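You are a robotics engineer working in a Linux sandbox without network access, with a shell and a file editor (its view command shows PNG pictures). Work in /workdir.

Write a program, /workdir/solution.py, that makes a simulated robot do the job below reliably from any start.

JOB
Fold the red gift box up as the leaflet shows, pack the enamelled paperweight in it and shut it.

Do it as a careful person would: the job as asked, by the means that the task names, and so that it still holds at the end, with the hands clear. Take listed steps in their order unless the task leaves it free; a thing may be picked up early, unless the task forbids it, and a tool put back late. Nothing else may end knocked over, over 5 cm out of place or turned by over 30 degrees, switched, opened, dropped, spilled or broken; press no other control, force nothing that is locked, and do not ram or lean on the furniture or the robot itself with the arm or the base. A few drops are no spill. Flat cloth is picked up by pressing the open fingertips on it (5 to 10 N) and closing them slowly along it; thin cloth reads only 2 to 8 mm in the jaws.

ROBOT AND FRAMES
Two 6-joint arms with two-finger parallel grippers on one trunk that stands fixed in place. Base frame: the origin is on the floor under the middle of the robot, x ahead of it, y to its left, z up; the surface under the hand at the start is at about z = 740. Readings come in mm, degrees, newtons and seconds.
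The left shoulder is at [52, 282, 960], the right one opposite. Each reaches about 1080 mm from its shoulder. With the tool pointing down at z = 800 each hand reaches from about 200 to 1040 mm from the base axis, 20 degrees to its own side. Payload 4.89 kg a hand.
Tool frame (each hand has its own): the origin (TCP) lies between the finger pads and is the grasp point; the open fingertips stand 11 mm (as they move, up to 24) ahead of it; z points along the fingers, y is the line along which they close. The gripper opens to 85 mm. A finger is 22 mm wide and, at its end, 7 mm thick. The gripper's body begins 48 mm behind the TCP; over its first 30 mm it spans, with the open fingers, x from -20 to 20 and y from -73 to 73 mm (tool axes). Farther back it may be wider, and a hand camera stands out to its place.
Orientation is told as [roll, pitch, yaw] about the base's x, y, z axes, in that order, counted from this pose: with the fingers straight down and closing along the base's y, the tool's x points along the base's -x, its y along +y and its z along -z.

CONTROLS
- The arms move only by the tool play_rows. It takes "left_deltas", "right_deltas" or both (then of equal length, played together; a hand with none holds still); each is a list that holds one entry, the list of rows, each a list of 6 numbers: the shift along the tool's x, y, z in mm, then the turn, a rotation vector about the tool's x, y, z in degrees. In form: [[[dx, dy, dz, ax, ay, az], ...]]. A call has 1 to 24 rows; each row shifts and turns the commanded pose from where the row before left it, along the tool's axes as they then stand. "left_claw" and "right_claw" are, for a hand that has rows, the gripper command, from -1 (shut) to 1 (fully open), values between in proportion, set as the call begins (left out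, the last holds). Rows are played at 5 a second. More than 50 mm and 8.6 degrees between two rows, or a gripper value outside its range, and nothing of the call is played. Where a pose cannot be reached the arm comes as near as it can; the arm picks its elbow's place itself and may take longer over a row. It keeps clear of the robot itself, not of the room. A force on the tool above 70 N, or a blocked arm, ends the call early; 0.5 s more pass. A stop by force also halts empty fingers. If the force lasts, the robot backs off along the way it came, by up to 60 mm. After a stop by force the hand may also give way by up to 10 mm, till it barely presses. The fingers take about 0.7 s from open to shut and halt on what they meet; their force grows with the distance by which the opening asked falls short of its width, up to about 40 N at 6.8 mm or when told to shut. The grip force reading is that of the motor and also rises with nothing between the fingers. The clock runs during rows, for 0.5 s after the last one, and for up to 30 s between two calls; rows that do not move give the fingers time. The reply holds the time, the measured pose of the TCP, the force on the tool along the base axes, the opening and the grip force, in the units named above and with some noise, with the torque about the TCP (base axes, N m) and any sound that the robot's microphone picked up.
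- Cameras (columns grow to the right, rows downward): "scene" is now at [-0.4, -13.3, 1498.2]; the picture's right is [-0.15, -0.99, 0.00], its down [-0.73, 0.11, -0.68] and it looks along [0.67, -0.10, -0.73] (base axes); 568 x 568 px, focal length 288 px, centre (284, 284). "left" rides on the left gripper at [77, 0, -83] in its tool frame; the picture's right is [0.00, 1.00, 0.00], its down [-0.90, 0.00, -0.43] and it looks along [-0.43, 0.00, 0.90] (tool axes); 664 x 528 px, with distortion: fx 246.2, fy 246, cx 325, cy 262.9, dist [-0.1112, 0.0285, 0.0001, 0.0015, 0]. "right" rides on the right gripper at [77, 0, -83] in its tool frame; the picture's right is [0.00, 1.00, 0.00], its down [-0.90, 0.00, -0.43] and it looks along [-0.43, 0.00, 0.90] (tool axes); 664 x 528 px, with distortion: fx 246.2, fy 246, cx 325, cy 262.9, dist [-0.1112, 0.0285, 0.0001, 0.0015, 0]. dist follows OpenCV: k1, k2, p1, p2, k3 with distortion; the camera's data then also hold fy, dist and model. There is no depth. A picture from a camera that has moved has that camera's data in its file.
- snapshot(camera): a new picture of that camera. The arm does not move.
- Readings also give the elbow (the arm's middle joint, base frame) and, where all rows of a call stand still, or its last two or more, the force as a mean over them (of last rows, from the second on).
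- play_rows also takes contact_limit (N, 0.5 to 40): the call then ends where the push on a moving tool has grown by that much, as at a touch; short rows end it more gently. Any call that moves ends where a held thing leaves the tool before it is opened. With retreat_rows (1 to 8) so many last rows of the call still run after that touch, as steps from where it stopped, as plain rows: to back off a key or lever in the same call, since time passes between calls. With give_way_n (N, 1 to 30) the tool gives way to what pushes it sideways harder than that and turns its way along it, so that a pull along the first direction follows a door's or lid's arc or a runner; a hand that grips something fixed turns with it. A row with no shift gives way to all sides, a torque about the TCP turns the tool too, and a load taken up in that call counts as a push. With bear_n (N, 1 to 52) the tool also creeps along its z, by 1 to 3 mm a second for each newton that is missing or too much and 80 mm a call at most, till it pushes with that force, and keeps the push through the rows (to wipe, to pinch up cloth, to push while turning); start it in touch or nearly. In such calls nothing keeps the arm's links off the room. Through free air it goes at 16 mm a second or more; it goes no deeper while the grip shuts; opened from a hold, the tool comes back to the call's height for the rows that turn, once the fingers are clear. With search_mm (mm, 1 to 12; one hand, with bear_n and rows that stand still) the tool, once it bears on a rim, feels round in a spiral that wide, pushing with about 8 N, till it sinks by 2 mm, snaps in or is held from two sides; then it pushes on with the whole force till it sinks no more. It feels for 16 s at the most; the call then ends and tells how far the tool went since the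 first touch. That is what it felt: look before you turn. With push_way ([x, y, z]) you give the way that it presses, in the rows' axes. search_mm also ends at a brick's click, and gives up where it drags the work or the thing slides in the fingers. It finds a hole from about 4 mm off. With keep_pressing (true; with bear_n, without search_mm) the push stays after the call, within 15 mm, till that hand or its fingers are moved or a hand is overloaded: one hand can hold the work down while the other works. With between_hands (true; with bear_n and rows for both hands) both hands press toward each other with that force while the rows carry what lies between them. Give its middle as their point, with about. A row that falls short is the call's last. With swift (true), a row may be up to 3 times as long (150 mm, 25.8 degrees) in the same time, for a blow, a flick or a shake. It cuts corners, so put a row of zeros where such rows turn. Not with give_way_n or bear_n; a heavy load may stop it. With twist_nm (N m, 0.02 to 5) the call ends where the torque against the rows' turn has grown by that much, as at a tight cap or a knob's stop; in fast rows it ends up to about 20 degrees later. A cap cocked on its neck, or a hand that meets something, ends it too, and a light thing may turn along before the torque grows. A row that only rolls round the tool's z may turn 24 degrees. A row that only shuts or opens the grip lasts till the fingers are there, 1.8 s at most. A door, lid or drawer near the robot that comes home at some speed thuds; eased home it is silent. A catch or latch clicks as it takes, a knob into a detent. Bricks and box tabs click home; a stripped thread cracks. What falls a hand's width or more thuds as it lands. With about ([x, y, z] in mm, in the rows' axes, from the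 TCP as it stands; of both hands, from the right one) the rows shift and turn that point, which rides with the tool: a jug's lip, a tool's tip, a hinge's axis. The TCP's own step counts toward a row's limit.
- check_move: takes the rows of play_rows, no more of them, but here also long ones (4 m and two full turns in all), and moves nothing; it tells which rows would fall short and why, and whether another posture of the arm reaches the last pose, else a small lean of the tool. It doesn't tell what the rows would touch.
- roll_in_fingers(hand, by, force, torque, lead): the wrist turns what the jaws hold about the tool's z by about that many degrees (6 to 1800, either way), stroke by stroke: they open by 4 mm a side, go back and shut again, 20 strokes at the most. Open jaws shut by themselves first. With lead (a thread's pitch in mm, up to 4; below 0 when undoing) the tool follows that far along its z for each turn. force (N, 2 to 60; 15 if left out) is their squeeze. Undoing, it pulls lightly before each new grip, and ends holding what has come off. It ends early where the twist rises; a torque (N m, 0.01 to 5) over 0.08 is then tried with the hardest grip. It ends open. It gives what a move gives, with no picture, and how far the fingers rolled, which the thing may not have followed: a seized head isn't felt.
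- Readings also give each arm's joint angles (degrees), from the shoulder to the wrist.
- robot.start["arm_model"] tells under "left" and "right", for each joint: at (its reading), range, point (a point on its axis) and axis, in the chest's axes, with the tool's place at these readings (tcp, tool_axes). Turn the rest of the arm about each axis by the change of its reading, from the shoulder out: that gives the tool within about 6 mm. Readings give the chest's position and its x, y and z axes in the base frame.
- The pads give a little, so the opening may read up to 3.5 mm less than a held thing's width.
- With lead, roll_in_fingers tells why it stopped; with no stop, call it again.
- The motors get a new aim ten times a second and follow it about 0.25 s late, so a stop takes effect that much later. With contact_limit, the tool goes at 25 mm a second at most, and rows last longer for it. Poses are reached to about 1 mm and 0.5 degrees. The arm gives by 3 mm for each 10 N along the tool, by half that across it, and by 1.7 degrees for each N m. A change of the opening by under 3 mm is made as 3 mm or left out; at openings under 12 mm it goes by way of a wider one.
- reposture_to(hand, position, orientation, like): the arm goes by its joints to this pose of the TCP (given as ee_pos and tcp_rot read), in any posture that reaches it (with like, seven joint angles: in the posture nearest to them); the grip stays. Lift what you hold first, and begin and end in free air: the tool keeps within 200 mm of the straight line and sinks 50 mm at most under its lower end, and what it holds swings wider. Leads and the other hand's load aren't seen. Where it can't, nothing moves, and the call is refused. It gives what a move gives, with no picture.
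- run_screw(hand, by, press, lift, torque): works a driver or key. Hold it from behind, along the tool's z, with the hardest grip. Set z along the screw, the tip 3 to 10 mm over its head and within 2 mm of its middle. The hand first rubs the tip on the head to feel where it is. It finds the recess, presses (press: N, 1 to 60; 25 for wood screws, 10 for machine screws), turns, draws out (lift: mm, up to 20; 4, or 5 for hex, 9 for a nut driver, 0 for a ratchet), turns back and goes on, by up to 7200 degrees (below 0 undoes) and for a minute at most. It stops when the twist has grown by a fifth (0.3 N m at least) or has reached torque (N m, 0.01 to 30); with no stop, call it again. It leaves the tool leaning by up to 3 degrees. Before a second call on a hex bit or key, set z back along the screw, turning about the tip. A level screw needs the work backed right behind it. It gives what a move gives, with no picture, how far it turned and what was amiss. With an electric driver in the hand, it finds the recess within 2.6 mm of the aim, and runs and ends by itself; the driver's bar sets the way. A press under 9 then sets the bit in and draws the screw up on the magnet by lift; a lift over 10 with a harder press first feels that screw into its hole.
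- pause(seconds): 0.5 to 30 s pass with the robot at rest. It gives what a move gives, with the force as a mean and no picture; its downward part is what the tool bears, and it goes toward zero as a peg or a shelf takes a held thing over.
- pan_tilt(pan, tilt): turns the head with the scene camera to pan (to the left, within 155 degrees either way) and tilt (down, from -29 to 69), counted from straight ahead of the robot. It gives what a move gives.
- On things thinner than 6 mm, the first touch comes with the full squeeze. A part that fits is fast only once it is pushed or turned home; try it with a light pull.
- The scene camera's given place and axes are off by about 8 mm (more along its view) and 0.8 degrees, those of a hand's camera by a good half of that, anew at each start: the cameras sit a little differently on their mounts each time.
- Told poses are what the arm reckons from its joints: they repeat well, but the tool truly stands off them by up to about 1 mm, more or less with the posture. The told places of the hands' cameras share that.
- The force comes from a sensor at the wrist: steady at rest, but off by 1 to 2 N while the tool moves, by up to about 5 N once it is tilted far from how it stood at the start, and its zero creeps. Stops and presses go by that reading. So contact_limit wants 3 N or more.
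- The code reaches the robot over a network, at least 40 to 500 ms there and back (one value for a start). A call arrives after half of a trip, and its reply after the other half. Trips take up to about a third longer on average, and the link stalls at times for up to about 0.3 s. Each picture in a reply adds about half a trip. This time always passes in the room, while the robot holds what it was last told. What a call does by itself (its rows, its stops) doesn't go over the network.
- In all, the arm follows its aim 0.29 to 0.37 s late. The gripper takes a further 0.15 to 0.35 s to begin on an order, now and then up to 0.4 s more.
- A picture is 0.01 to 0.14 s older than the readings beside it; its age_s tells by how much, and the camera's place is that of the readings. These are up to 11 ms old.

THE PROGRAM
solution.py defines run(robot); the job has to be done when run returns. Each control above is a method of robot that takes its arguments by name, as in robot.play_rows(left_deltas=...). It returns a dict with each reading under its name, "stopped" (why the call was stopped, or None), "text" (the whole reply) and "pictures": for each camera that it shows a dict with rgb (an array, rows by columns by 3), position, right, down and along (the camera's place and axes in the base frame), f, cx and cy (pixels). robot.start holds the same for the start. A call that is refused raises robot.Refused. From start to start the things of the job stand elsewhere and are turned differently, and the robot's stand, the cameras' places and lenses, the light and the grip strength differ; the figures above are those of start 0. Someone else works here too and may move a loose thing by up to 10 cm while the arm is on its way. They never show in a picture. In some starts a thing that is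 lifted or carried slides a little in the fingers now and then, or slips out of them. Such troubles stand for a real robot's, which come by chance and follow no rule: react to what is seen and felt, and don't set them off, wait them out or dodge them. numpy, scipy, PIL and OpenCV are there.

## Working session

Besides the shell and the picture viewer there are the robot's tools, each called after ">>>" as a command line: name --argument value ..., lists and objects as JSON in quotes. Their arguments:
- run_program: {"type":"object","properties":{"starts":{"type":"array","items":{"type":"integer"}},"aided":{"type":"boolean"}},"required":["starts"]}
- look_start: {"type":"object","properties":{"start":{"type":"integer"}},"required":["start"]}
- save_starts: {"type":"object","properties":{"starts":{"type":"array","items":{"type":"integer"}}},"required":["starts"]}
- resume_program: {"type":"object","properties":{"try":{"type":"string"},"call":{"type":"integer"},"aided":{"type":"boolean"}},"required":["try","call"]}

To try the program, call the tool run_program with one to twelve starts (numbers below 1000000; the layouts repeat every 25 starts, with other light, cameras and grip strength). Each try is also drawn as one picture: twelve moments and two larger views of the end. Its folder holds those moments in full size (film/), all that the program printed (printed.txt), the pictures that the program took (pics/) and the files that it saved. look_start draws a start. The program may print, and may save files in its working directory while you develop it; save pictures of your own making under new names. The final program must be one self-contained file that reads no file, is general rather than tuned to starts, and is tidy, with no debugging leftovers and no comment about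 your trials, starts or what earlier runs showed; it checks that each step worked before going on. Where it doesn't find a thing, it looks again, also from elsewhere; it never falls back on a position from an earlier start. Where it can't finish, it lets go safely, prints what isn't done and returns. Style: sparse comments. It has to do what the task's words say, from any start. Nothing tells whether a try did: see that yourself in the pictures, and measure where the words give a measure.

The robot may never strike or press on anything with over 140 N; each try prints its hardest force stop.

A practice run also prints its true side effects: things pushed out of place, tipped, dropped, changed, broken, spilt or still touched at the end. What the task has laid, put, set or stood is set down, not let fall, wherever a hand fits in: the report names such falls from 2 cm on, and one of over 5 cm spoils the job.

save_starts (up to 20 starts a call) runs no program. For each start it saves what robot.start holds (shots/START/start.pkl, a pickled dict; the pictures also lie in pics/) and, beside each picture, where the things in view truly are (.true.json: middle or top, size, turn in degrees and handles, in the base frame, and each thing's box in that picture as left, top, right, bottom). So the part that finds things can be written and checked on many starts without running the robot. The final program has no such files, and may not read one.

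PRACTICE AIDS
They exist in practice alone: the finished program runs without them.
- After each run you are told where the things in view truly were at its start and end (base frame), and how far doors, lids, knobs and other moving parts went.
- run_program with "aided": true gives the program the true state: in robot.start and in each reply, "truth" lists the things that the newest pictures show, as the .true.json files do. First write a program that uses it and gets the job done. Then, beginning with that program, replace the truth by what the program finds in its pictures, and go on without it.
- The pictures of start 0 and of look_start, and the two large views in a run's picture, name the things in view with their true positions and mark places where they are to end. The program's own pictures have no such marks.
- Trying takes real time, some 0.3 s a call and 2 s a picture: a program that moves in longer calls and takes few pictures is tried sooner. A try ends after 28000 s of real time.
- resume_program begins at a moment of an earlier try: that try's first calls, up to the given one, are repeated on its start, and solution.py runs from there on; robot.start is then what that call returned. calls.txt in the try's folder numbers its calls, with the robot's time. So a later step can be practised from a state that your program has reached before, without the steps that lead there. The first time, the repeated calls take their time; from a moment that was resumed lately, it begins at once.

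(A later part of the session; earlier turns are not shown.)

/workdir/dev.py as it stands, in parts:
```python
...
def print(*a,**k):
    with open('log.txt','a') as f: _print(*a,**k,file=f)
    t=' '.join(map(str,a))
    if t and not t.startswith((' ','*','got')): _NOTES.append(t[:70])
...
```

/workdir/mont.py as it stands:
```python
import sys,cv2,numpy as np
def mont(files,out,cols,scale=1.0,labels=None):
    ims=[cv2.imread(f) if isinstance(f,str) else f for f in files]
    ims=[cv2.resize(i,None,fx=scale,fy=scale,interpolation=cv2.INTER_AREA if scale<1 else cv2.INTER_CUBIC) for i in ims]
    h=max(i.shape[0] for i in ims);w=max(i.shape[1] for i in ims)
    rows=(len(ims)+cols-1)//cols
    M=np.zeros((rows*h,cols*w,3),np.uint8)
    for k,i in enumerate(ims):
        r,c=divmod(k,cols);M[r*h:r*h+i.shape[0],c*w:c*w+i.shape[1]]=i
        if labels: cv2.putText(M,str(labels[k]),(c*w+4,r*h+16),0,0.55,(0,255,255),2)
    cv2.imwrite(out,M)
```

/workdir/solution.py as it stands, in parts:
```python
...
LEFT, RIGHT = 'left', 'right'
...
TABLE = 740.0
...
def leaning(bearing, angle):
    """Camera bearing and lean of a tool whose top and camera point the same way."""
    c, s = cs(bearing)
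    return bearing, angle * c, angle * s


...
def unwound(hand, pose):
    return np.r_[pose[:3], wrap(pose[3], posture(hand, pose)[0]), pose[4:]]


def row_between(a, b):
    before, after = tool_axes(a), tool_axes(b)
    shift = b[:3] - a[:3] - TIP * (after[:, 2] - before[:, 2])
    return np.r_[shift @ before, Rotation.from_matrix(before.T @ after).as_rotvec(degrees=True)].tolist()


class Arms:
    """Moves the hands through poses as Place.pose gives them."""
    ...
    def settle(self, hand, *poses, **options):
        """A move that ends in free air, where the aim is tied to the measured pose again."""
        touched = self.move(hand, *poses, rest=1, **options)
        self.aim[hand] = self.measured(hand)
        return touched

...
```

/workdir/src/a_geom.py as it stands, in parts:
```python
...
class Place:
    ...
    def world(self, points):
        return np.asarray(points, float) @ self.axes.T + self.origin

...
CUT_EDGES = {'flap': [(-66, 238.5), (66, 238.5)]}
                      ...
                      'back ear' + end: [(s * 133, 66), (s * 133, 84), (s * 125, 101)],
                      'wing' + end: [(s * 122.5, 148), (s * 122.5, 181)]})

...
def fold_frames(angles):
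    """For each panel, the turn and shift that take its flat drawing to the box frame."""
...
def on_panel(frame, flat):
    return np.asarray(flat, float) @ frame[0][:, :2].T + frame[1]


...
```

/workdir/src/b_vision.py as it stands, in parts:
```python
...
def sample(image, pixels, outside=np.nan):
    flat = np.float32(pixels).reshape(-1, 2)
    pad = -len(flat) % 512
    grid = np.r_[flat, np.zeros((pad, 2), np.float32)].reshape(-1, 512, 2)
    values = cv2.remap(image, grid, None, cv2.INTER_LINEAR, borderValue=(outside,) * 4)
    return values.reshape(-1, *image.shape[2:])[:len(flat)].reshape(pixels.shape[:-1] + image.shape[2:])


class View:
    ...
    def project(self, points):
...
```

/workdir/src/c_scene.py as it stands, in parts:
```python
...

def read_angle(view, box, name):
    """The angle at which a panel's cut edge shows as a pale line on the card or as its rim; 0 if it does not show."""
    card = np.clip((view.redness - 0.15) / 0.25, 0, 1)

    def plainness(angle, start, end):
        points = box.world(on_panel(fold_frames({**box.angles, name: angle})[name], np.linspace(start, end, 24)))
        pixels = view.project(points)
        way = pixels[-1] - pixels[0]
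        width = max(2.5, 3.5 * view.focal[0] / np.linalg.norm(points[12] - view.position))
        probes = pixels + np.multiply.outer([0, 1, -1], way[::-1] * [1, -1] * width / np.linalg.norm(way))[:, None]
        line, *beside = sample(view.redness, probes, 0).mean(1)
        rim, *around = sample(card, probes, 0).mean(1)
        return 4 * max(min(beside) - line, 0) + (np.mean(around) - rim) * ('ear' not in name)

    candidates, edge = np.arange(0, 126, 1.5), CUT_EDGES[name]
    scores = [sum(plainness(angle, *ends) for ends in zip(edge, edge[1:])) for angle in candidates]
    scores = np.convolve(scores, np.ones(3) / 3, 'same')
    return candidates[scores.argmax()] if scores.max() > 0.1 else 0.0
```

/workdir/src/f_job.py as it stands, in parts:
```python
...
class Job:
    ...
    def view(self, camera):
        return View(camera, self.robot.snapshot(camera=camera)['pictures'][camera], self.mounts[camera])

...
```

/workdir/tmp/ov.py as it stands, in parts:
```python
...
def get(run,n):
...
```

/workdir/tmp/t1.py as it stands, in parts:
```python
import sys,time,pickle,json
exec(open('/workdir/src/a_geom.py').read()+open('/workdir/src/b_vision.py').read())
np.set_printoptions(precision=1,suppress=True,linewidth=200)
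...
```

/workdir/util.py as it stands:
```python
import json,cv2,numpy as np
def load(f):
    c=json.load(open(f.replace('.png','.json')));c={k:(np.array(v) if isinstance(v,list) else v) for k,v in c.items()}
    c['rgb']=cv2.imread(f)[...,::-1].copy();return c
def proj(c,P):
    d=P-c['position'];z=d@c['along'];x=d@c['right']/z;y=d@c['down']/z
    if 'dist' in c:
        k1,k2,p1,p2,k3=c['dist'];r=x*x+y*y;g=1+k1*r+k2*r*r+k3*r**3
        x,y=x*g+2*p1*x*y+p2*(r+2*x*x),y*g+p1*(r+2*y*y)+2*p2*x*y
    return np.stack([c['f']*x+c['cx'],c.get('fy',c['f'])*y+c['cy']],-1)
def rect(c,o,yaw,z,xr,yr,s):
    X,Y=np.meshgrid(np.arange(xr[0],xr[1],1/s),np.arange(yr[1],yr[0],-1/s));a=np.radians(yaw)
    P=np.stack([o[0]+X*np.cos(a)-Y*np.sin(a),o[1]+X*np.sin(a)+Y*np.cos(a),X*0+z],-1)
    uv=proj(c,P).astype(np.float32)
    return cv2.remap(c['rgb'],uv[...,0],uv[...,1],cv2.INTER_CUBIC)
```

>>> resume_program --try "043_start8" --call 212 --aided true

```text
start 8: the program ran to its end; ended at 625 s after 81 calls; force stops 0; side effects: gift is still touched; picture: runs/048_start8/film.png
truly, at the start (base frame, mm): red gift box middle [830.0, 138.0, 741.0], turned -15.0 degrees; enamelled paperweight middle [792.0, -258.0, 751.0], turned 105.0 degrees; red gift box inside top [831.0, 140.0, 743.0], turned -15.0 degrees; red gift box left back ear middle [741.0, 242.0, 741.0], turned to 0.0 degrees (shut 90.0, open 0.0); red gift box left side middle [721.0, 168.0, 741.0], turned to 0.0 degrees (shut 90.0, open 0.0); red gift box left lid wing middle [771.0, 313.0, 741.0], turned to 0.0 degrees (shut 90.0, open 0.0); red gift box left front ear middle [700.0, 90.0, 741.0], turned to -0.0 degrees (shut 90.0, open 0.0); red gift box back wall middle [850.0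, 214.0, 741.0], turned to -0.0 degrees (shut 90.0, open 0.0); red gift box lid middle [869.0, 285.0, 741.0], turned to -0.0 degrees (shut 90.0, open 0.0); red gift box front wall middle [810.0, 63.0, 741.0], turned to -0.0 degrees (shut 90.0, open 0.0); red gift box lid flap middle [887.0, 351.0, 741.0], turned to 0.0 degrees (shut 90.0, open 0.0); red gift box wall top middle [804.0, 39.0, 741.0], turned to -0.0 degrees (shut 90.0, open 0.0)
truly, at the end (base frame, mm): red gift box middle [699.0, 61.0, 741.0], turned -7.0 degrees; enamelled paperweight middle [792.0, -258.0, 751.0], turned 105.0 degrees; red gift box inside top [699.0, 62.0, 743.0], turned -7.0 degrees; red gift box inner wall middle [693.0, 11.0, 764.0], turned to 94.1 degrees (shut 90.0, open 0.0); red gift box wall top middle [693.0, 8.0, 785.0], turned to 84.9 degrees (shut 90.0, open 0.0); red gift box front wall middle [693.0, 4.0, 763.0], turned to 89.3 degrees (shut 90.0, open 0.0); red gift box back wall middle [708.0, 134.0, 755.0], turned to 38.3 degrees (shut 90.0, open 0.0); red gift box left front ear middle [629.0, 15.0, 763.0], turned to 89.5 degrees (shut 90.0, open 0.0); red gift box left back ear middle [639.0, 122.0, 763.0], turned to 89.9 degrees (shut 90.0, open 0.0); red gift box right back ear middle [772.0, 106.0, 763.0], turned to 90.4 degrees (shut 90.0, open 0.0); red gift box left side middle [608.0, 72.0, 763.0], turned to 90.1 degrees (shut 90.0, open 0.0); red gift box right side middle [790.0, 50.0, 763.0], turned to 89.5 degrees (shut 90.0, open 0.0); red gift box lid flap middle [719.0, 229.0, 850.0], turned to 55.5 degrees (shut 90.0, open 0.0); red gift box lid middle [715.0, 190.0, 800.0], turned to 0.8 degrees (shut 90.0, open 0.0); red gift box left lid wing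 middle [628.0, 193.0, 814.0], turned to 93.5 degrees (shut 90.0, open 0.0); red gift box right lid wing middle [800.0, 172.0, 814.0], turned to 89.6 degrees (shut 90.0, open 0.0)
truly, parts that move: red gift box left back ear turns from 90 (shut) to 0 (open) degrees: 0 at the start, 0 to 90.9 on the way, 89.9 at the end; red gift box left side turns from 90 (shut) to 0 (open) degrees: 0 at the start, 0 to 90.3 on the way, 90.1 at the end; red gift box left lid wing turns from 90 (shut) to 0 (open) degrees: 0 at the start, -0.3 to 160 on the way, 93.5 at the end; red gift box left front ear turns from 90 (shut) to 0 (open) degrees: -0 at the start, -0 to 89.6 on the way, 89.5 at the end; red gift box back wall turns from 90 (shut) to 0 (open) degrees: -0 at the start, -0 to 90.7 on the way, 38.3 at the end; red gift box lid turns from 90 (shut) to 0 (open) degrees: -0 at the start, -4.8 to 5.7 on the way, 0.8 at the end; red gift box front wall turns from 90 (shut) to 0 (open) degrees: -0 at the start, -0 to 89.3 on the way, 89.3 at the end; red gift box lid flap turns from 90 (shut) to 0 (open) degrees: 0 at the start, -4.8 to 101 on the way, 55.5 at the end

fw=89 wt=85 iw=94 bw=38 l=1 fl=56 s+=90 fe+=90 be+=90 w+=90 s-=90 fe-=90 be-=90 w-=94
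```

```bash
cd /workdir; head -100 runs/048_start8/log.txt | cut -c1-170
```

```text
      @1 l [ -1.1  26.5 112.7] F[1.  0.5 0.6] w0 fw=89 wt=85 iw=94 s+=90 fe+=90 be+=91 s-=90 fe-=90 be-=91 pw[ 792. -258.  751.]
      @2 r [  -9.1 -408.7  150.5] F[-0.2  0.4 -0.2] w0 
      @3 l [ -1.1  26.7 129.7] F[0.7 1.1 0.8] w0 
      @4 l [ -0.3 -19.9 130.7] F[0.2 0.8 0.4] w0 
      @6 l [-91.1 -36.5  58.4] F[-1.2 -1.2 -0.8] w30 
      @7 l [-91.4   4.5  16.9] F[-1.  -0.8 -0.9] w30 
      @8 l [-91.5   4.6  16.8] F[-1.3 -1.2 -0.8] w3 
      @9 l [-90.9  79.1  54.5] F[-0.7 -1.2  8.4] w3 bw=91 l=2
      @11 l [-90.9   4.6  19.8] F[-1.7  1.4  4.1] w3 bw=44
      @12 l [-90.9   4.3  19.9] F[-1.2  0.4 -0.5] w30 bw=42 l=-0
      @13 l [-91.6 -43.8  67.1] F[-1.2 -0.  -1.3] w30 
      @14 l [-91.3 -42.7 181.2] F[-1.4 -0.8 -1.5] w30 
      @15 l [-30.3 234.5 180.5] F[ 0.2 -0.3  0.1] w0 
* back wall [444.3-486] box[697.  61.]-6 est bw=42 | true fw=89 wt=85 iw=94 bw=42 s+=90 fe+=90 be+=90 s-=90 fe-=90 be-=90
     l5:123/0.90 d2 err[ 1.7 -1.1]-0.4 ; l16:70/0.99 d3 err[ 0.4 -0.1]-1.0 bw+3 l+0
      @17 r [  -6.8 -409.   180.7] F[-0.9 -0.3 -0.5] w0 
      @18 l [-78.7 327.9 200.4] F[ 0.7 -0.5  0.5] w0 
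      @19 r [ -0.6   9.8 180.4] F[-0.3  0.4  0. ] w0 
      @21 r [-0.1 10.3 60.4] F[-0.2  0.5  0.5] w0 
      @22 r [-0.1 11.  16.5] F[ 0.7  0.3 -0.1] w0 
      @23 r [ 0.2 10.  10.3] F[0.9 2.1 3.3] w0 
      @24 r [ 0.1 10.2  9.8] F[-7.6 -0.5 36.3] w0 
      @25 r [ 0.1 10.1  9.8] F[-3.4  0.2 39.3] w0 
      @26 l [134.8 179.1 179.9] F[0.9 1.5 1.3] w0 
      @28 l [110.8 172.5 108.9] F[1.3 1.3 2. ] w50 
      @29 l [111.3 140.1  79.3] F[1.2 1.5 2.1] w50 
      @30 l [111.7 139.6  78.8] F[2.  1.8 1.8] w3 
      @32 l [ 71.9 125.7  93.2] F[-0.3  0.5  3.2] w3 bw=39 l=4 w+=126
      @33 l [ 98.2 125.4  95. ] F[1.2 4.3 3.2] w3 bw=44 l=-4 w+=63
      @34 l [ 98.7 125.3  94.7] F[0.9 0.6 0.5] w24 l=-2
      @35 l [ 98.1 164.6 131.7] F[1.6 0.2 0.8] w24 
      @36 l [130.6 140.8  78.6] F[1.5 1.7 2.4] w40 
      @37 l [ 86.8 141.6  78.7] F[5.2 1.1 1.4] w40 w+=123
      @38 l [ 86.4 142.5  80.3] F[3.6 2.5 4. ] w21 bw=37 l=1 fl=3
   STOP stopped in row 4 (left hand): the held thing left the tool; the commanded pose is now the measured one
      @40 l [ 61.8 134.7  86.9] F[3.7 0.7 1.5] w21 bw=42 w+=149
   STOP stopped in row 5 (left hand): the held thing left the tool; the commanded pose is now the measured one
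      @42 l [ 61.7 137.   84.9] F[0.1 1.6 3. ] w16 w+=159
      @44 l [ 66.  127.3  95.4] F[1.1 1.9 1.7] w70 w+=90
      @45 l [ 65.7 192.2 153.9] F[1.1 1.3 1.4] w70 
* wing+ [486.1-549] box[700.  65.]-6 est s+=90 w+=90 | true fw=89 wt=85 iw=94 bw=41 fl=1 s+=90 fe+=90 be+=90 w+=90 s-=90 fe-=90 be-=90
     r20:152/0.96 d1 err[0.2 0.9]-0.7 bw-1 l+1 ; l27:79/0.85 d6 err[2.8 3.9]0.1 bw+2 l-2 ; l46:140/0.92 d3 err[1.4 3.9]-0.4 bw+3 l-3
      @47 l [ 63.4 192.7 180.3] F[1.6 2.  1.6] w70 
      @48 l [-135.   179.8  180.1] F[1.7 1.5 2.2] w0 
      @50 l [-110.8  177.5  103.7] F[0.7 1.6 2.6] w50 
      @51 l [-110.5  143.3   74.8] F[1.2 2.1 1.9] w50 
      @52 l [-110.9  143.2   75.1] F[-0.9  2.2  3.7] w3 bw=41
      @54 l [-74.  131.4  89.5] F[-4.7  2.6  3. ] w3 bw=39 l=4 fl=-5 w-=128
      @55 l [-96.6 129.8  91.9] F[3.8 5.4 4. ] w3 bw=45 l=-5 fl=-1 w-=64
      @56 l [-96.8 129.8  91.8] F[1.  1.  1.8] w24 l=-2
      @57 l [-97.2 170.6 126.5] F[1.1 0.5 1.5] w24 
      @58 l [-130.6  144.7   73.9] F[1.5 2.1 2. ] w40 
      @59 l [-86.7 146.5  73.8] F[-2.7  1.7  1.9] w40 bw=42 w-=127
      @60 l [-87.  146.6  75.2] F[-2.1  2.2  3.2] w21 bw=36 l=0 fl=3 w-=124
   STOP stopped in row 6 (left hand): the held thing left the tool; the commanded pose is now the measured one
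      @62 l [-63.1 139.3  82.1] F[-1.1  1.6  1.4] w21 bw=41 fl=2 w-=149
      @63 l [-62.1 140.7  80.4] F[2.2 0.8 1.4] w15 w-=160
      @65 l [-66.4 131.7  90.7] F[1.2 2.  1.4] w70 w-=94
      @66 l [-66.2 198.2 148.7] F[1.6 1.5 1.4] w70 
* wing- [548.6-596] box[702.  61.]-8 est s-=90 w-=90 | true fw=89 wt=85 iw=94 bw=41 fl=2 s+=90 fe+=90 be+=90 w+=90 s-=90 fe-=90 be-=90 w-=94
     l49:105/1.00 d5 err[ 1.4 -0. ]0.2 bw-3 l+3 ; l67:159/0.78 d6 err[1.8 0.7]-0.7 bw+0 l-1
      @68 l [-75.1 194.2 180. ] F[0.9 1.4 1.4] w70 
      @69 l [ -0.  207.9 179.9] F[0.7 1.1 1.5] w0 
      @71 l [  0.2 210.  134.6] F[1.3 1.5 1.7] w51 
      @72 l [  0.4 180.7 107.6] F[1.2 1.9 1.7] w51 
      @73 l [  0.  180.4 107.9] F[1.2 1.8 2. ] w3 
      @74 l [ -0.2 167.6  90.7] F[-2.3 -3.9 -1.4] w4 bw=30 fl=100
      @76 l [ -0.1 167.2 112.4] F[ 2.5  0.4 -0.2] w3 bw=38 fl=55
      @77 l [ -1.4 167.8 111.8] F[ 0.2 -0.2  0.2] w30 
      @78 l [ -1.2 163.2 161.6] F[ 0.4  0.6 -0.3] w30 
      @79 l [ -1.9 163.2 179.9] F[ 0.9 -0.1 -0.1] w30 
      @80 l [-28.9 235.2 180.3] F[ 0.8 -0.6  0.2] w0 
* flap [595.6-625] box[699.  62.]-7 est bw=35 l=5 fl=57 | true fw=89 wt=85 iw=94 bw=38 l=1 fl=56 s+=90 fe+=90 be+=90 w+=90 s-=90 fe-=90 be-=90 w-=94
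     l70:116/0.88 d2 err[1.6 1.9]-0.4 bw+1 l-1 ; l81:52/1.00 d3 err[-0.1  0.6]-0.7 bw+3 l-2
```

```bash
cd /workdir; python3 tmp/ov.py 048 46,67,81,49 >/dev/null
```

```text
(no output)
```

View /workdir/tmp/a.png

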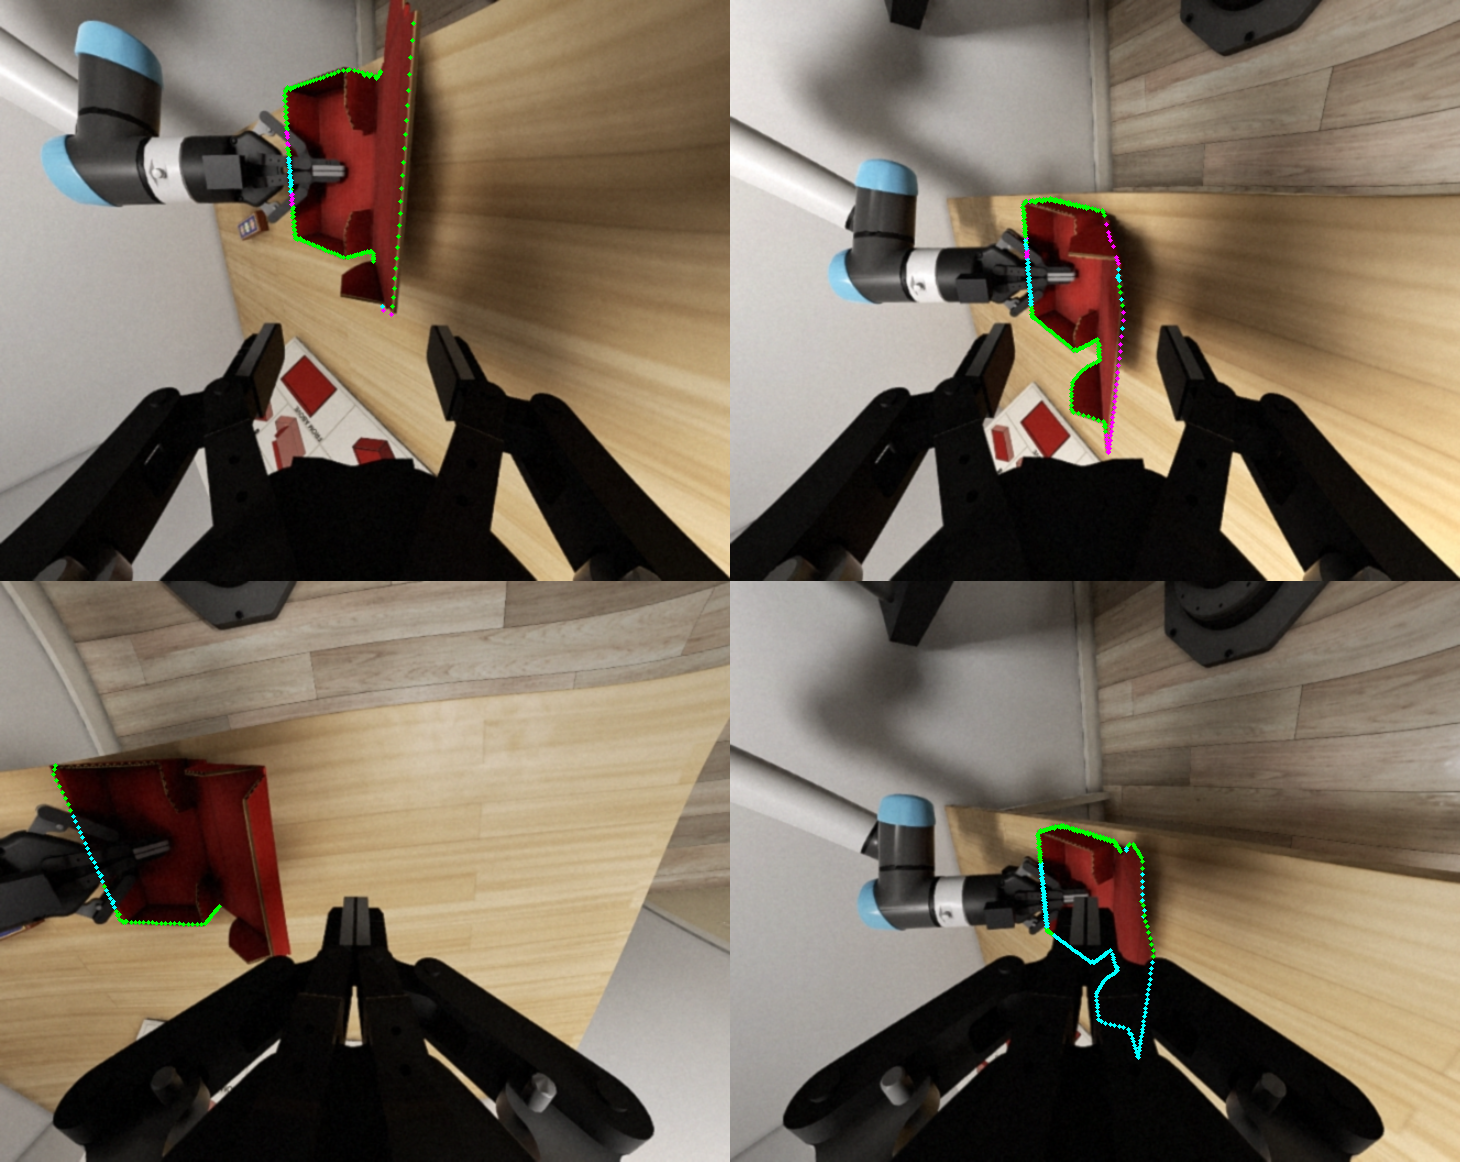

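```bash
cd /workdir; python3 - <<'EOF'
s=open('src/a_geom.py').read()
s=s.replace("[(s * 122.5, 148), (s * 122.5, 181)]","[(s * 90, 195.4), (s * 121, 183.6)]")
open('src/a_geom.py','w').write(s)
s=open('src/c_scene.py').read()
a=s.index('def read_angle')
s=s[:a]+'''def read_angle(view, box, name):
    """The angle at which a panel's cut edge shows as a pale line on the card or as its rim; 0 if it does not show."""
    card = np.clip((view.redness - 0.15) / 0.25, 0, 1)
    # A wing's edge runs out from its hinge, so its direction tells more than its place.
    shifts = np.arange(-5, 5.1, 0.5) if 'wing' in name else [0]

    def plainness(angle, start, end):
        points = box.world(on_panel(fold_frames({**box.angles, name: angle})[name], np.linspace(start, end, 24)))
        pixels = view.project(points)
        way = pixels[-1] - pixels[0]
        width = max(2.5, 3.5 * view.focal[0] / np.linalg.norm(points[12] - view.position))
        offsets = np.add.outer([0, width, -width], shifts)
        probes = pixels + offsets[..., None, None] * way[::-1] * [1, -1] / np.linalg.norm(way)
        line, *beside = sample(view.redness, probes, 0).mean(-1)
        rim, *around = sample(card, probes, 0).mean(-1)
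        return np.max(4 * np.maximum(np.min(beside, 0) - line, 0) + (np.mean(around, 0) - rim) * ('ear' not in name))

    candidates, edge = np.arange(0, 126, 1.5), CUT_EDGES[name]
    scores = [sum(plainness(angle, *ends) for ends in zip(edge, edge[1:])) for angle in candidates]
    scores = np.convolve(scores, np.ones(3) / 3, 'same')
    return candidates[scores.argmax()] if scores.max() > 0.1 else 0.0
'''
open('src/c_scene.py','w').write(s)
EOF
cat > tmp/t9.py <<'EOF'
import sys; sys.path.insert(0,'/workdir/tmp')
from ov import *
for a in sys.argv[1:]:
    run,n,name=a.split(':')
    v,b,k,pic=get(run,n); print(a,round(k['truth'][name]['now']),read_angle(v,b,name))
EOF
python3 tmp/t9.py 048:46:wing+ 048:67:wing- 048:67:wing+ 048:70:wing- 048:70:wing+ 048:81:flap 047:45:wing+ 048:27:wing+ 048:49:wing- 048:81:wing- 048:81:wing+ 048:46:wing-
```

```text
048:46:wing+ 90 90.0
048:67:wing- 94 93.0
048:67:wing+ 90 93.0
048:70:wing- 94 94.5
048:70:wing+ 90 123.0
048:81:flap 56 48.0
047:45:wing+ 59 67.5
048:27:wing+ 0 1.5
048:49:wing- 0 1.5
048:81:wing- 94 91.5
048:81:wing+ 90 85.5
048:46:wing- 0 1.5
```

```bash
cd /workdir; cat src/[a-d]_*.py > solution.py; cat >> solution.py <<'EOF'

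def run(robot):
    arms=Arms(robot); out=[]
    arms.settle(RIGHT,np.array([430,-600,TABLE+290,240,0,0.]))
    first=True
    for tool in [(90,0,0),(135,0,0),(180,0,0),(225,0,0),(270,0,0),leaning(90,28),leaning(135,30),leaning(-90,30),(180,0,45)]:
        line=''
        for y in (-100,0,100,200,300,400):
            start=unwound(LEFT,np.array([450,y,TABLE+2,*tool],float))
            a=arms.aim[LEFT]
            path=[a,(a+start)/2,start]+[np.r_[x,start[1:]] for x in np.arange(420,100,-15)]
            rows=[row_between(p,q) for p,q in zip(path,path[1:])][:24]
            r=robot.check_move(left_deltas=[rows]); t=r['text']
            if first: out.append(t); first=False
            m=re.search(r'row (\d+)[^a-z]*([a-z\' ]*)',t)
            line+=f" | y{y}: "+(f"{path[int(m.group(1))][0]:.0f} {m.group(2)[-14:]}" if m else 'ok')
        out.append(f'{np.round(tool)}{line}')
    open('log.txt','w').write('\n'.join(out))
EOF
```

```text
(no output)
```

>>> run_program --starts '[17]' --aided true

```text
start 17: the program crashed; ended at 3 s after 1 calls; force stops 0; side effects: none; picture: runs/049_start17/film.png
truly, at the start (base frame, mm): red gift box middle [361.0, 124.0, 741.0], turned -38.0 degrees; enamelled paperweight middle [399.0, -149.0, 751.0], turned 18.0 degrees; red gift box inside top [362.0, 125.0, 743.0], turned -38.0 degrees; red gift box lid flap middle [497.0, 296.0, 741.0], turned to 0.0 degrees (shut 90.0, open 0.0); box leaflet middle [703.0, 72.0, 873.0], turned -75.0 degrees; red gift box right front ear middle [399.0, -9.0, 741.0], turned to -0.0 degrees (shut 90.0, open 0.0); red gift box lid middle [455.0, 243.0, 741.0], turned to -0.0 degrees (shut 90.0, open 0.0); red gift box right side middle [449.0, 54.0, 741.0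], turned to 0.0 degrees (shut 90.0, open 0.0); red gift box left lid wing middle [376.0, 308.0, 741.0], turned to 0.0 degrees (shut 90.0, open 0.0); red gift box right lid wing middle [536.0, 181.0, 741.0], turned to 0.0 degrees (shut 90.0, open 0.0); red gift box right back ear middle [497.0, 115.0, 741.0], turned to 0.0 degrees (shut 90.0, open 0.0); red gift box back wall middle [409.0, 185.0, 741.0], turned to -0.0 degrees (shut 90.0, open 0.0); red gift box left back ear middle [320.0, 255.0, 741.0], turned to 0.0 degrees (shut 90.0, open 0.0); red gift box front wall middle [312.0, 63.0, 741.0], turned to -0.0 degrees (shut 90.0, open 0.0); red gift box wall top middle [297.0, 43.0, 741.0], turned to -0.0 degrees (shut 90.0, open 0.0); red gift box inner wall middle [281.0, 24.0, 741.0], turned to -0.0 degrees (shut 90.0, open 0.0)
truly, at the end (base frame, mm): red gift box middle [361.0, 124.0, 741.0], turned -38.0 degrees; enamelled paperweight middle [399.0, -149.0, 751.0], turned 18.0 degrees; red gift box inside top [362.0, 125.0, 743.0], turned -38.0 degrees; red gift box lid flap middle [497.0, 296.0, 741.0], turned to 0.0 degrees (shut 90.0, open 0.0); red gift box lid middle [455.0, 243.0, 741.0], turned to -0.0 degrees (shut 90.0, open 0.0); red gift box left lid wing middle [376.0, 308.0, 741.0], turned to 0.0 degrees (shut 90.0, open 0.0); red gift box right lid wing middle [536.0, 181.0, 741.0], turned to 0.0 degrees (shut 90.0, open 0.0); red gift box back wall middle [409.0, 185.0, 741.0], turned to -0.0 degrees (shut 90.0, open 0.0); box leaflet middle [703.0, 72.0, 873.0], turned -75.0 degrees; red gift box left back ear middle [320.0, 255.0, 741.0], turned to 0.0 degrees (shut 90.0, open 0.0); red gift box right back ear middle [497.0, 115.0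, 741.0], turned to 0.0 degrees (shut 90.0, open 0.0)
truly, parts that move: red gift box lid flap turns from 90 (shut) to 0 (open) degrees: 0 at the start, 0 to 0 on the way, 0 at the end; red gift box right front ear turns from 90 (shut) to 0 (open) degrees: -0 at the start, -0 to -0 on the way, -0 at the end; red gift box lid turns from 90 (shut) to 0 (open) degrees: -0 at the start, -0 to -0 on the way, -0 at the end; red gift box right side turns from 90 (shut) to 0 (open) degrees: 0 at the start, 0 to 0 on the way, 0 at the end; red gift box left lid wing turns from 90 (shut) to 0 (open) degrees: 0 at the start, 0 to 0 on the way, 0 at the end; red gift box right lid wing turns from 90 (shut) to 0 (open) degrees: 0 at the start, 0 to 0 on the way, 0 at the end; red gift box right back ear turns from 90 (shut) to 0 (open) degrees: 0 at the start, 0 to 0 on the way, 0 at the end; red gift box back wall turns from 90 (shut) to 0 (open) degrees: -0 at the start, -0 to -0 on the way, -0 at the end
Traceback (most recent call last):
  File "solution.py", line 599, in run
    arms.settle(RIGHT,np.array([430,-600,TABLE+290,240,0,0.]))
    ~~~~~~~~~~~^^^^^^^^^^^^^^^^^^^^^^^^^^^^^^^^^^^^^^^^^^^^^^^
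  File "solution.py", line 576, in settle
    touched = self.move(hand, *poses, rest=1, **options)
  File "solution.py", line 571, in move
    raise Trouble(stopped)
<run_path>.Trouble: stopped in row 10 (right hand): the arm was blocked (forearm on something outside); the commanded pose is now the measured one
```

```bash
cd /workdir; cat runs/049*/log.txt | cut -c1-400
```

```text
cat: 'runs/049*/log.txt': No such file or directory
```

```bash
cd /workdir && wc -l src/* && cat src/a_geom.py && cat src/b_vision.py
```

```text
  152 src/a_geom.py
  183 src/b_vision.py
  112 src/c_scene.py
  148 src/d_arms.py
  136 src/e_plan.py
  646 src/f_job.py
 1377 total
"""Fold the red gift box, pack the paperweight in it and shut the lid."""
import re
from collections import namedtuple

import cv2
import numpy as np
from scipy.optimize import least_squares
from scipy.spatial.transform import Rotation

LEFT, RIGHT = 'left', 'right'
OTHER = {LEFT: RIGHT, RIGHT: LEFT}
SIGN = {LEFT: 1, RIGHT: -1}
TIP = 24.0      # shut fingertips ahead of the TCP
CARD = 2.7      # thickness of the card
HOVER = 130.0   # fingertip height for looking and travelling
TABLE = 740.0
WEIGHT_HEIGHT = 22.0
BEAM = 180.0    # the robot's own frame reaches this far ahead


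class Trouble(Exception):
    """A step did not go as it should."""


def cs(degrees):
    return np.cos(np.radians(degrees)), np.sin(np.radians(degrees))


def wrap(degrees, low=-180.0):
    return (degrees - low) % 360.0 + low


def turn(vector):
    """Rotation matrix of a rotation vector in degrees."""
    return Rotation.from_rotvec(np.asarray(vector, float), degrees=True).as_matrix()


def grid_of(xs, ys):
    return np.stack(np.meshgrid(xs, ys), -1).reshape(-1, 2)


class Place:
    """A frame lying on the table."""

    def __init__(self, x, y, yaw, z):
        self.origin = np.array([x, y, z], float)
        self.yaw = yaw
        self.axes = turn([0, 0, yaw])

    def world(self, points):
        return np.asarray(points, float) @ self.axes.T + self.origin

    def local(self, points):
        return (np.asarray(points, float) - self.origin) @ self.axes

    def child(self, x, y, yaw):
        return Place(*self.world([x, y, 0])[:2], self.yaw + yaw, self.origin[2])

    def pose(self, x, y, z, azimuth, lean_x=0, lean_y=0):
        """Fingertip position, bearing of the hand's camera and lean of the tool, in the base frame."""
        return np.r_[self.world([x, y, z]), azimuth + self.yaw, self.axes[:2, :2] @ [lean_x, lean_y]]

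    def gap(self, other):
        """Roughly how far a point at the rim moves from this place to the other."""
        return np.linalg.norm(self.origin - other.origin) + 2 * abs(wrap(self.yaw - other.yaw))


def mirrored(half):
    return half + [(-x, y) for x, y in reversed(half)]


def blank_panels():
    """Parent, hinge (x, y, outward bearing) and outline of each panel; +y points to the lid."""
    panels = {
        'base': (None, None, mirrored([(91.5, -56.5), (91.5, 56.5)])),
        'front wall': ('base', (0, -56.5, -90), mirrored([(93, -101), (93, -55.2)])),
        'wall top': ('front wall', (0, -99.6, -90), mirrored([(88.5, -107.7), (88.5, -98.2)])),
        'inner wall': ('wall top', (0, -106.4, -90), mirrored(
            [(33, -147.5), (35, -151), (66, -151), (68, -147.5), (86, -147.5), (88.3, -106.4)])),
        'back wall': ('base', (0, 56.5, 90), mirrored([(91.7, 55.2), (91.7, 101)])),
        'lid': ('back wall', (0, 99.6, 90), mirrored([(87.5, 98.2), (87.5, 203)])),
        'flap': ('lid', (0, 203, 90), mirrored([(82, 203), (70.5, 238.5)])),
    }
    for s, end in ((1, '+'), (-1, '-')):
        def outline(*points):
            return [(s * x, y) for x, y in points][::s]
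        out = 90 - 90 * s
        panels['side' + end] = ('base', (s * 91.5, 0, out), outline(
            (91.5, -53.8), (134.7, -53.8), (134.7, 53.8), (91.5, 53.8)))
        panels['front ear' + end] = ('side' + end, (s * 114, -53.3, -90), outline(
            (94.7, -109.5), (123, -109.5), (133, -91), (133, -53.3), (94.7, -53.3)))
        panels['back ear' + end] = ('side' + end, (s * 114, 53.3, 90), outline(
            (94.7, 53.3), (133, 53.3), (133, 84), (124, 103), (94.7, 103)))
        panels['wing' + end] = ('lid', (s * 87, 164, out), outline(
            (87, 106), (99, 112), (109, 121), (117, 132), (122.5, 145), (122.5, 183), (87, 196.5)))
    return panels


PANELS = blank_panels()
ENDS = {'+': 1, '-': -1}
CUT_EDGES = {'flap': [(-66, 238.5), (66, 238.5)]}
for end, s in ENDS.items():
    CUT_EDGES.update({'side' + end: [(s * 134.7, -48), (s * 134.7, 48)],
                      'front ear' + end: [(s * 133, -68), (s * 133, -91), (s * 124, -108)],
                      'back ear' + end: [(s * 133, 66), (s * 133, 84), (s * 125, 101)],
                      'wing' + end: [(s * 90, 195.4), (s * 121, 183.6)]})


def along_outline(outline, spacing):
    """Points on an outline and their outward normals."""
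    points, normals = [], []
    corners = np.array(outline, float)
    for a, b in zip(corners, np.roll(corners, -1, 0)):
        length = np.linalg.norm(b - a)
        count = int(np.ceil(length / spacing))
        points += [a + (b - a) * (k + 0.5) / count for k in range(count)]
        normals += [np.array([b[1] - a[1], a[0] - b[0]]) / length] * count
    return np.array(points), np.array(normals)


def fold_frames(angles):
    """For each panel, the turn and shift that take its flat drawing to the box frame."""
    frames = {'base': (np.eye(3), np.array([0, 0, CARD / 2]))}
    for name, (parent, hinge, _) in PANELS.items():
        if parent:
            c, s = cs(hinge[2])
            bend = turn(np.array([s, -c, 0]) * angles.get(name, 0.0))
            point = np.array([hinge[0], hinge[1], 0.0])
            axes, shift = frames[parent]
            frames[name] = (axes @ bend, shift + axes @ (point - bend @ point))
    return frames


def on_panel(frame, flat):
    return np.asarray(flat, float) @ frame[0][:, :2].T + frame[1]


class Box(Place):
    """The box's place and hinge angles; loose panels are those whose angle is not known."""

    def __init__(self, x, y, yaw, angles=(), loose=()):
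        super().__init__(x, y, wrap(yaw), TABLE)
        self.angles, self.loose = dict(angles), set(loose)

    def moved(self, place):
        return Box(*place.origin[:2], place.yaw, self.angles, self.loose)

    def bent(self, angles):
        return Box(*self.origin[:2], self.yaw, {**self.angles, **angles}, self.loose)


RIMS = {name: along_outline(panel[2], 6.0) for name, panel in PANELS.items()}


# ---------------------------------------------------------------- seeing

RED = 0.27      # redness that parts the card from the table
SWAYING = ('back wall', 'lid')
MOUNT_ERROR = {'scene': (10.0, 1.0), LEFT: (5.0, 0.6), RIGHT: (5.0, 0.6)}


def sample(image, pixels, outside=np.nan):
    flat = np.float32(pixels).reshape(-1, 2)
    pad = -len(flat) % 512
    grid = np.r_[flat, np.zeros((pad, 2), np.float32)].reshape(-1, 512, 2)
    values = cv2.remap(image, grid, None, cv2.INTER_LINEAR, borderValue=(outside,) * 4)
    return values.reshape(-1, *image.shape[2:])[:len(flat)].reshape(pixels.shape[:-1] + image.shape[2:])


class View:
    """A picture with its camera; mount corrects the told place and axes."""

    def __init__(self, name, picture, mount):
        self.name, self.mount = name, mount
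        self.rgb = cv2.GaussianBlur(np.float32(picture['rgb']), (0, 0), 0.6)
        self.position = np.array(picture['position'], float)
        self.axes = np.array([picture[k] for k in ('right', 'down', 'along')], float)
        self.focal = np.array([picture['f'], picture.get('fy', picture['f'])])
        self.centre = np.array([picture['cx'], picture['cy']])
        self.dist = picture.get('dist', np.zeros(5))
        red, green, blue = np.moveaxis(self.rgb, -1, 0)
        self.redness = (red - green) / (red + green + 20)
        shaded_wood = (green > 25) & (green - blue > 0.1 * (green + blue + 20))
        self.clear = np.float32((self.redness < RED) & ((green > 55) | shaded_wood))
        # 1 on card, -1 on what is plainly not card, 0 on dark things such as the grippers
        self.evidence = np.float32(self.redness > RED) - self.clear

    def project(self, points):
        d = ((points - self.position) @ self.axes.T - self.mount[:3]) @ turn(self.mount[3:])
        depth = np.maximum(d[..., 2], 10.0)
        x, y = np.clip(d[..., 0] / depth, -3, 3), np.clip(d[..., 1] / depth, -3, 3)
        k1, k2, p1, p2, k3 = self.dist
        r = x * x + y * y
        gain = 1 + r * (k1 + r * (k2 + r * k3))
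        return np.stack([x * gain + 2 * p1 * x * y + p2 * (r + 2 * x * x),
                         y * gain + 2 * p2 * x * y + p1 * (r + 2 * y * y)], -1) * self.focal + self.centre

    def from_above(self, xs, ys, height=0.0):
        """The picture as it lies in a level plane; rows follow xs and columns ys."""
        grid = np.stack(np.meshgrid(xs, ys, [TABLE + height], indexing='ij'), -1)[:, :, 0]
        return sample(self.rgb, self.project(grid), 0)


def silhouette(view, box):
    """Box-frame points on the card's rim as the view sees it, their picture normals, and how they follow the cover."""
    frames = fold_frames(box.angles)
    swayed = [fold_frames({**box.angles, hinge: box.angles.get(hinge, 0) + 1}) for hinge in SWAYING]
    eye = box.local(view.position)
    cover = np.zeros(view.redness.shape, np.uint8)
    parts = []
    for name, (rim, out) in RIMS.items():
        axes, middles = frames[name][0], on_panel(frames[name], rim)
        ray = eye - middles.mean(0)
        facing, scale = ray @ axes[:, 2] / np.linalg.norm(ray), view.focal[0] / np.linalg.norm(ray)
        spots = middles + axes[:, 2] * np.sign(facing) * CARD / 2
        pixels = view.project(box.world(spots))
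        cv2.fillPoly(cover, [np.int32(np.round(pixels))], 1)
        if name in CUT_EDGES and abs(facing) < 0.12:
            cv2.polylines(cover, [np.int32(np.round(pixels))], True, 1, int(3 * CARD * scale) + 1)
        way = view.project(box.world(spots + out[:, ::-1] * [-1, 1] @ axes[:, :2].T)) - pixels
        size = np.linalg.norm(way, axis=1, keepdims=True) + 1e-9
        across = way[:, ::-1] * [1, -1] / size
        beyond = view.project(box.world(spots + out @ axes[:, :2].T)) - pixels
        parts.append((spots, across * np.sign((across * beyond).sum(1, keepdims=True)),
                      np.stack([on_panel(other[name], rim) - middles for other in swayed], -1),
                      (size[:, 0] > 0.3 * scale) & (name not in box.loose)))
    points, normals, sway, plain = map(np.concatenate, zip(*parts))
    probes = view.project(box.world(points))[:, None] + normals[:, None] * np.array([[2.0], [4.5]])
    keep = plain & (sample(np.float32(cover), probes).max(1) < 0.5)
    return points[keep], normals[keep], sway[keep]


def find_edges(view, pixels, normals, span):
    """Offset of the nearest step from card to background along each normal; nan where there is none."""
    steps = np.arange(-span - 3, span + 4.1, 0.5)
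    probes = pixels[:, None] + normals[:, None] * steps[:, None]
    level = sample(view.redness, probes) - RED
    clear = sample(view.clear, probes, 0)
    inner, outer = level[:, 4:-9], level[:, 5:-8]
    step = (inner > 0) & (outer <= 0) & (level[:, :-13] > 0) & (clear[:, 13:] > 0.5)
    offsets = steps[4:-9] + 0.5 * inner / np.where(step, inner - outer, 1)
    nearest = np.where(step, np.abs(offsets), np.inf).argmin(1)
    rows = np.arange(len(pixels))
    return np.where(step[rows, nearest], offsets[rows, nearest], np.nan)


def agreement(view, box):
    """How many rim points lie on an edge of the picture, and their share of those in plain view."""
    points, normals, _ = silhouette(view, box)
    pixels = view.project(box.world(points))
    hits = np.abs(find_edges(view, pixels, normals, 2.5)) < 2.5
    misses = (sample(view.clear, pixels - 3 * normals, 0) > 0.5) | (sample(view.redness, pixels + 4 * normals) > RED)
    return hits.sum(), hits.sum() / max((hits | misses).sum(), 1)


def best_fit(view, boxes):
    return max(boxes, key=lambda box: np.prod(agreement(view, box)))


def fit_box(views, box, calibrate=False, spans=(12, 6, 3, 2)):
    """Align the box and its raised cover with the views; with calibrate, the cameras' mounts are fitted too."""
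    mounts = {view.name: view.mount for view in views} if calibrate else {}
    start = np.r_[box.origin[:2], box.yaw, [box.angles.get(hinge, 0) for hinge in SWAYING], np.zeros(6 * len(mounts))]
    spread = np.concatenate([[30, 30, 10], [4 if hinge in box.angles else 1e-3 for hinge in SWAYING]]
                            + [np.repeat(MOUNT_ERROR[name], 3) for name in mounts])
    values = np.concatenate([start[:5], *mounts.values()])

    def placed(v):
        for k, mount in enumerate(mounts.values()):
            mount[:] = v[5 + 6 * k:11 + 6 * k]
        return Box(*v[:3], {**box.angles, **{h: a for h, a in zip(SWAYING, v[3:5]) if h in box.angles}}, box.loose)

    for span in spans:
        now, matches = placed(values), []
        for view in views:
            points, normals, sway = silhouette(view, now)
            pixels = view.project(now.world(points))
            offsets = find_edges(view, pixels, normals, span)
            ok = np.isfinite(offsets)
            scale = 1 / np.hypot(1, np.minimum(points[ok, 2] / 45, 1)) / (span / 4)
            matches.append((view, (points - sway @ values[3:5])[ok], sway[ok], normals[ok],
                            (pixels * normals).sum(1)[ok] + offsets[ok], scale))

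        def errors(v):
            trial = placed(v)
            gaps = np.concatenate([((view.project(trial.world(points + sway @ v[3:5])) * normals).sum(1) - aim) * scale
                                   for view, points, sway, normals, aim, scale in matches])
            return np.r_[gaps / (1 + gaps ** 2 / 2) ** 0.3, (v - start) / spread]

        values = least_squares(errors, values, x_scale=spread, max_nfev=12).x
    return placed(values)


def search_box(view, near, shift, twist):
    """The best-fitting box within a shift and a twist of near."""
    frames = fold_frames(near.angles)
    spots = np.vstack([on_panel(frames[name], 0.85 * rim[::3] + 0.15 * rim.mean(0))
                       for name, (rim, _) in RIMS.items() if name not in near.loose])
    evidence = cv2.GaussianBlur(view.evidence, (0, 0), 1.5)
    reach = np.arange(-shift, shift + 1, 8.0)
    shifts = np.pad(grid_of(reach, reach), ((0, 0), (0, 1)))
    found = []
    for turned in (near.child(0, 0, yaw) for yaw in np.arange(-twist, twist + 1, 5.0)):
        scores = sample(evidence, view.project(turned.world(spots) + shifts[:, None]), 0).mean(1)
        found.append((scores.max(), Box(*(near.origin + shifts[scores.argmax()])[:2], turned.yaw, near.angles, near.loose)))
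    boxes = [box for _, box in sorted(found, key=lambda item: -item[0])]
    rivals = [box for box in boxes if abs(wrap(box.yaw - boxes[0].yaw)) > 30]
    return best_fit(view, [fit_box([view], box) for box in boxes[:1] + rivals[:1]])


def match_cover(view, box):
    """The box with back wall and lid at whatever angles fit its silhouette best."""
    def overlap(trial):
        frames, cover = fold_frames(trial.angles), np.zeros(view.redness.shape, np.uint8)
        for name, (rim, _) in RIMS.items():
            cv2.fillPoly(cover, [np.int32(np.round(view.project(box.world(on_panel(frames[name], rim)))))], 1)
        return view.evidence[cover > 0].sum()

    trials = [box.bent(dict(zip(SWAYING, pair))) for pair in grid_of(np.arange(0, 91, 10), np.arange(0, 91, 10))]
    return best_fit(view, [fit_box([view], trial) for trial in sorted(trials, key=overlap)[-3:]])


def find_blank(view):
    """The flat blank anywhere on the table, or None."""
    xs, ys = np.arange(150, 1200, 4.0), np.arange(-650, 650, 4.0)
    top = view.from_above(xs, ys, CARD)
    red = np.uint8((top[..., 0] - top[..., 1]) / (top[..., 0] + top[..., 1] + 20) > RED)
    red = cv2.morphologyEx(red, cv2.MORPH_OPEN, np.ones((5, 5), np.uint8))
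    _, _, stats, middles = cv2.connectedComponentsWithStats(red)
    for blob in 1 + np.argsort(-stats[1:, cv2.CC_STAT_AREA])[:2]:
        box = search_box(view, Box(xs[0] + 4 * middles[blob, 1], ys[0] + 4 * middles[blob, 0], 0), 88, 180)
        hits, share = agreement(view, box)
        if hits > 90 and share > 0.7:
            return box
    return None
```

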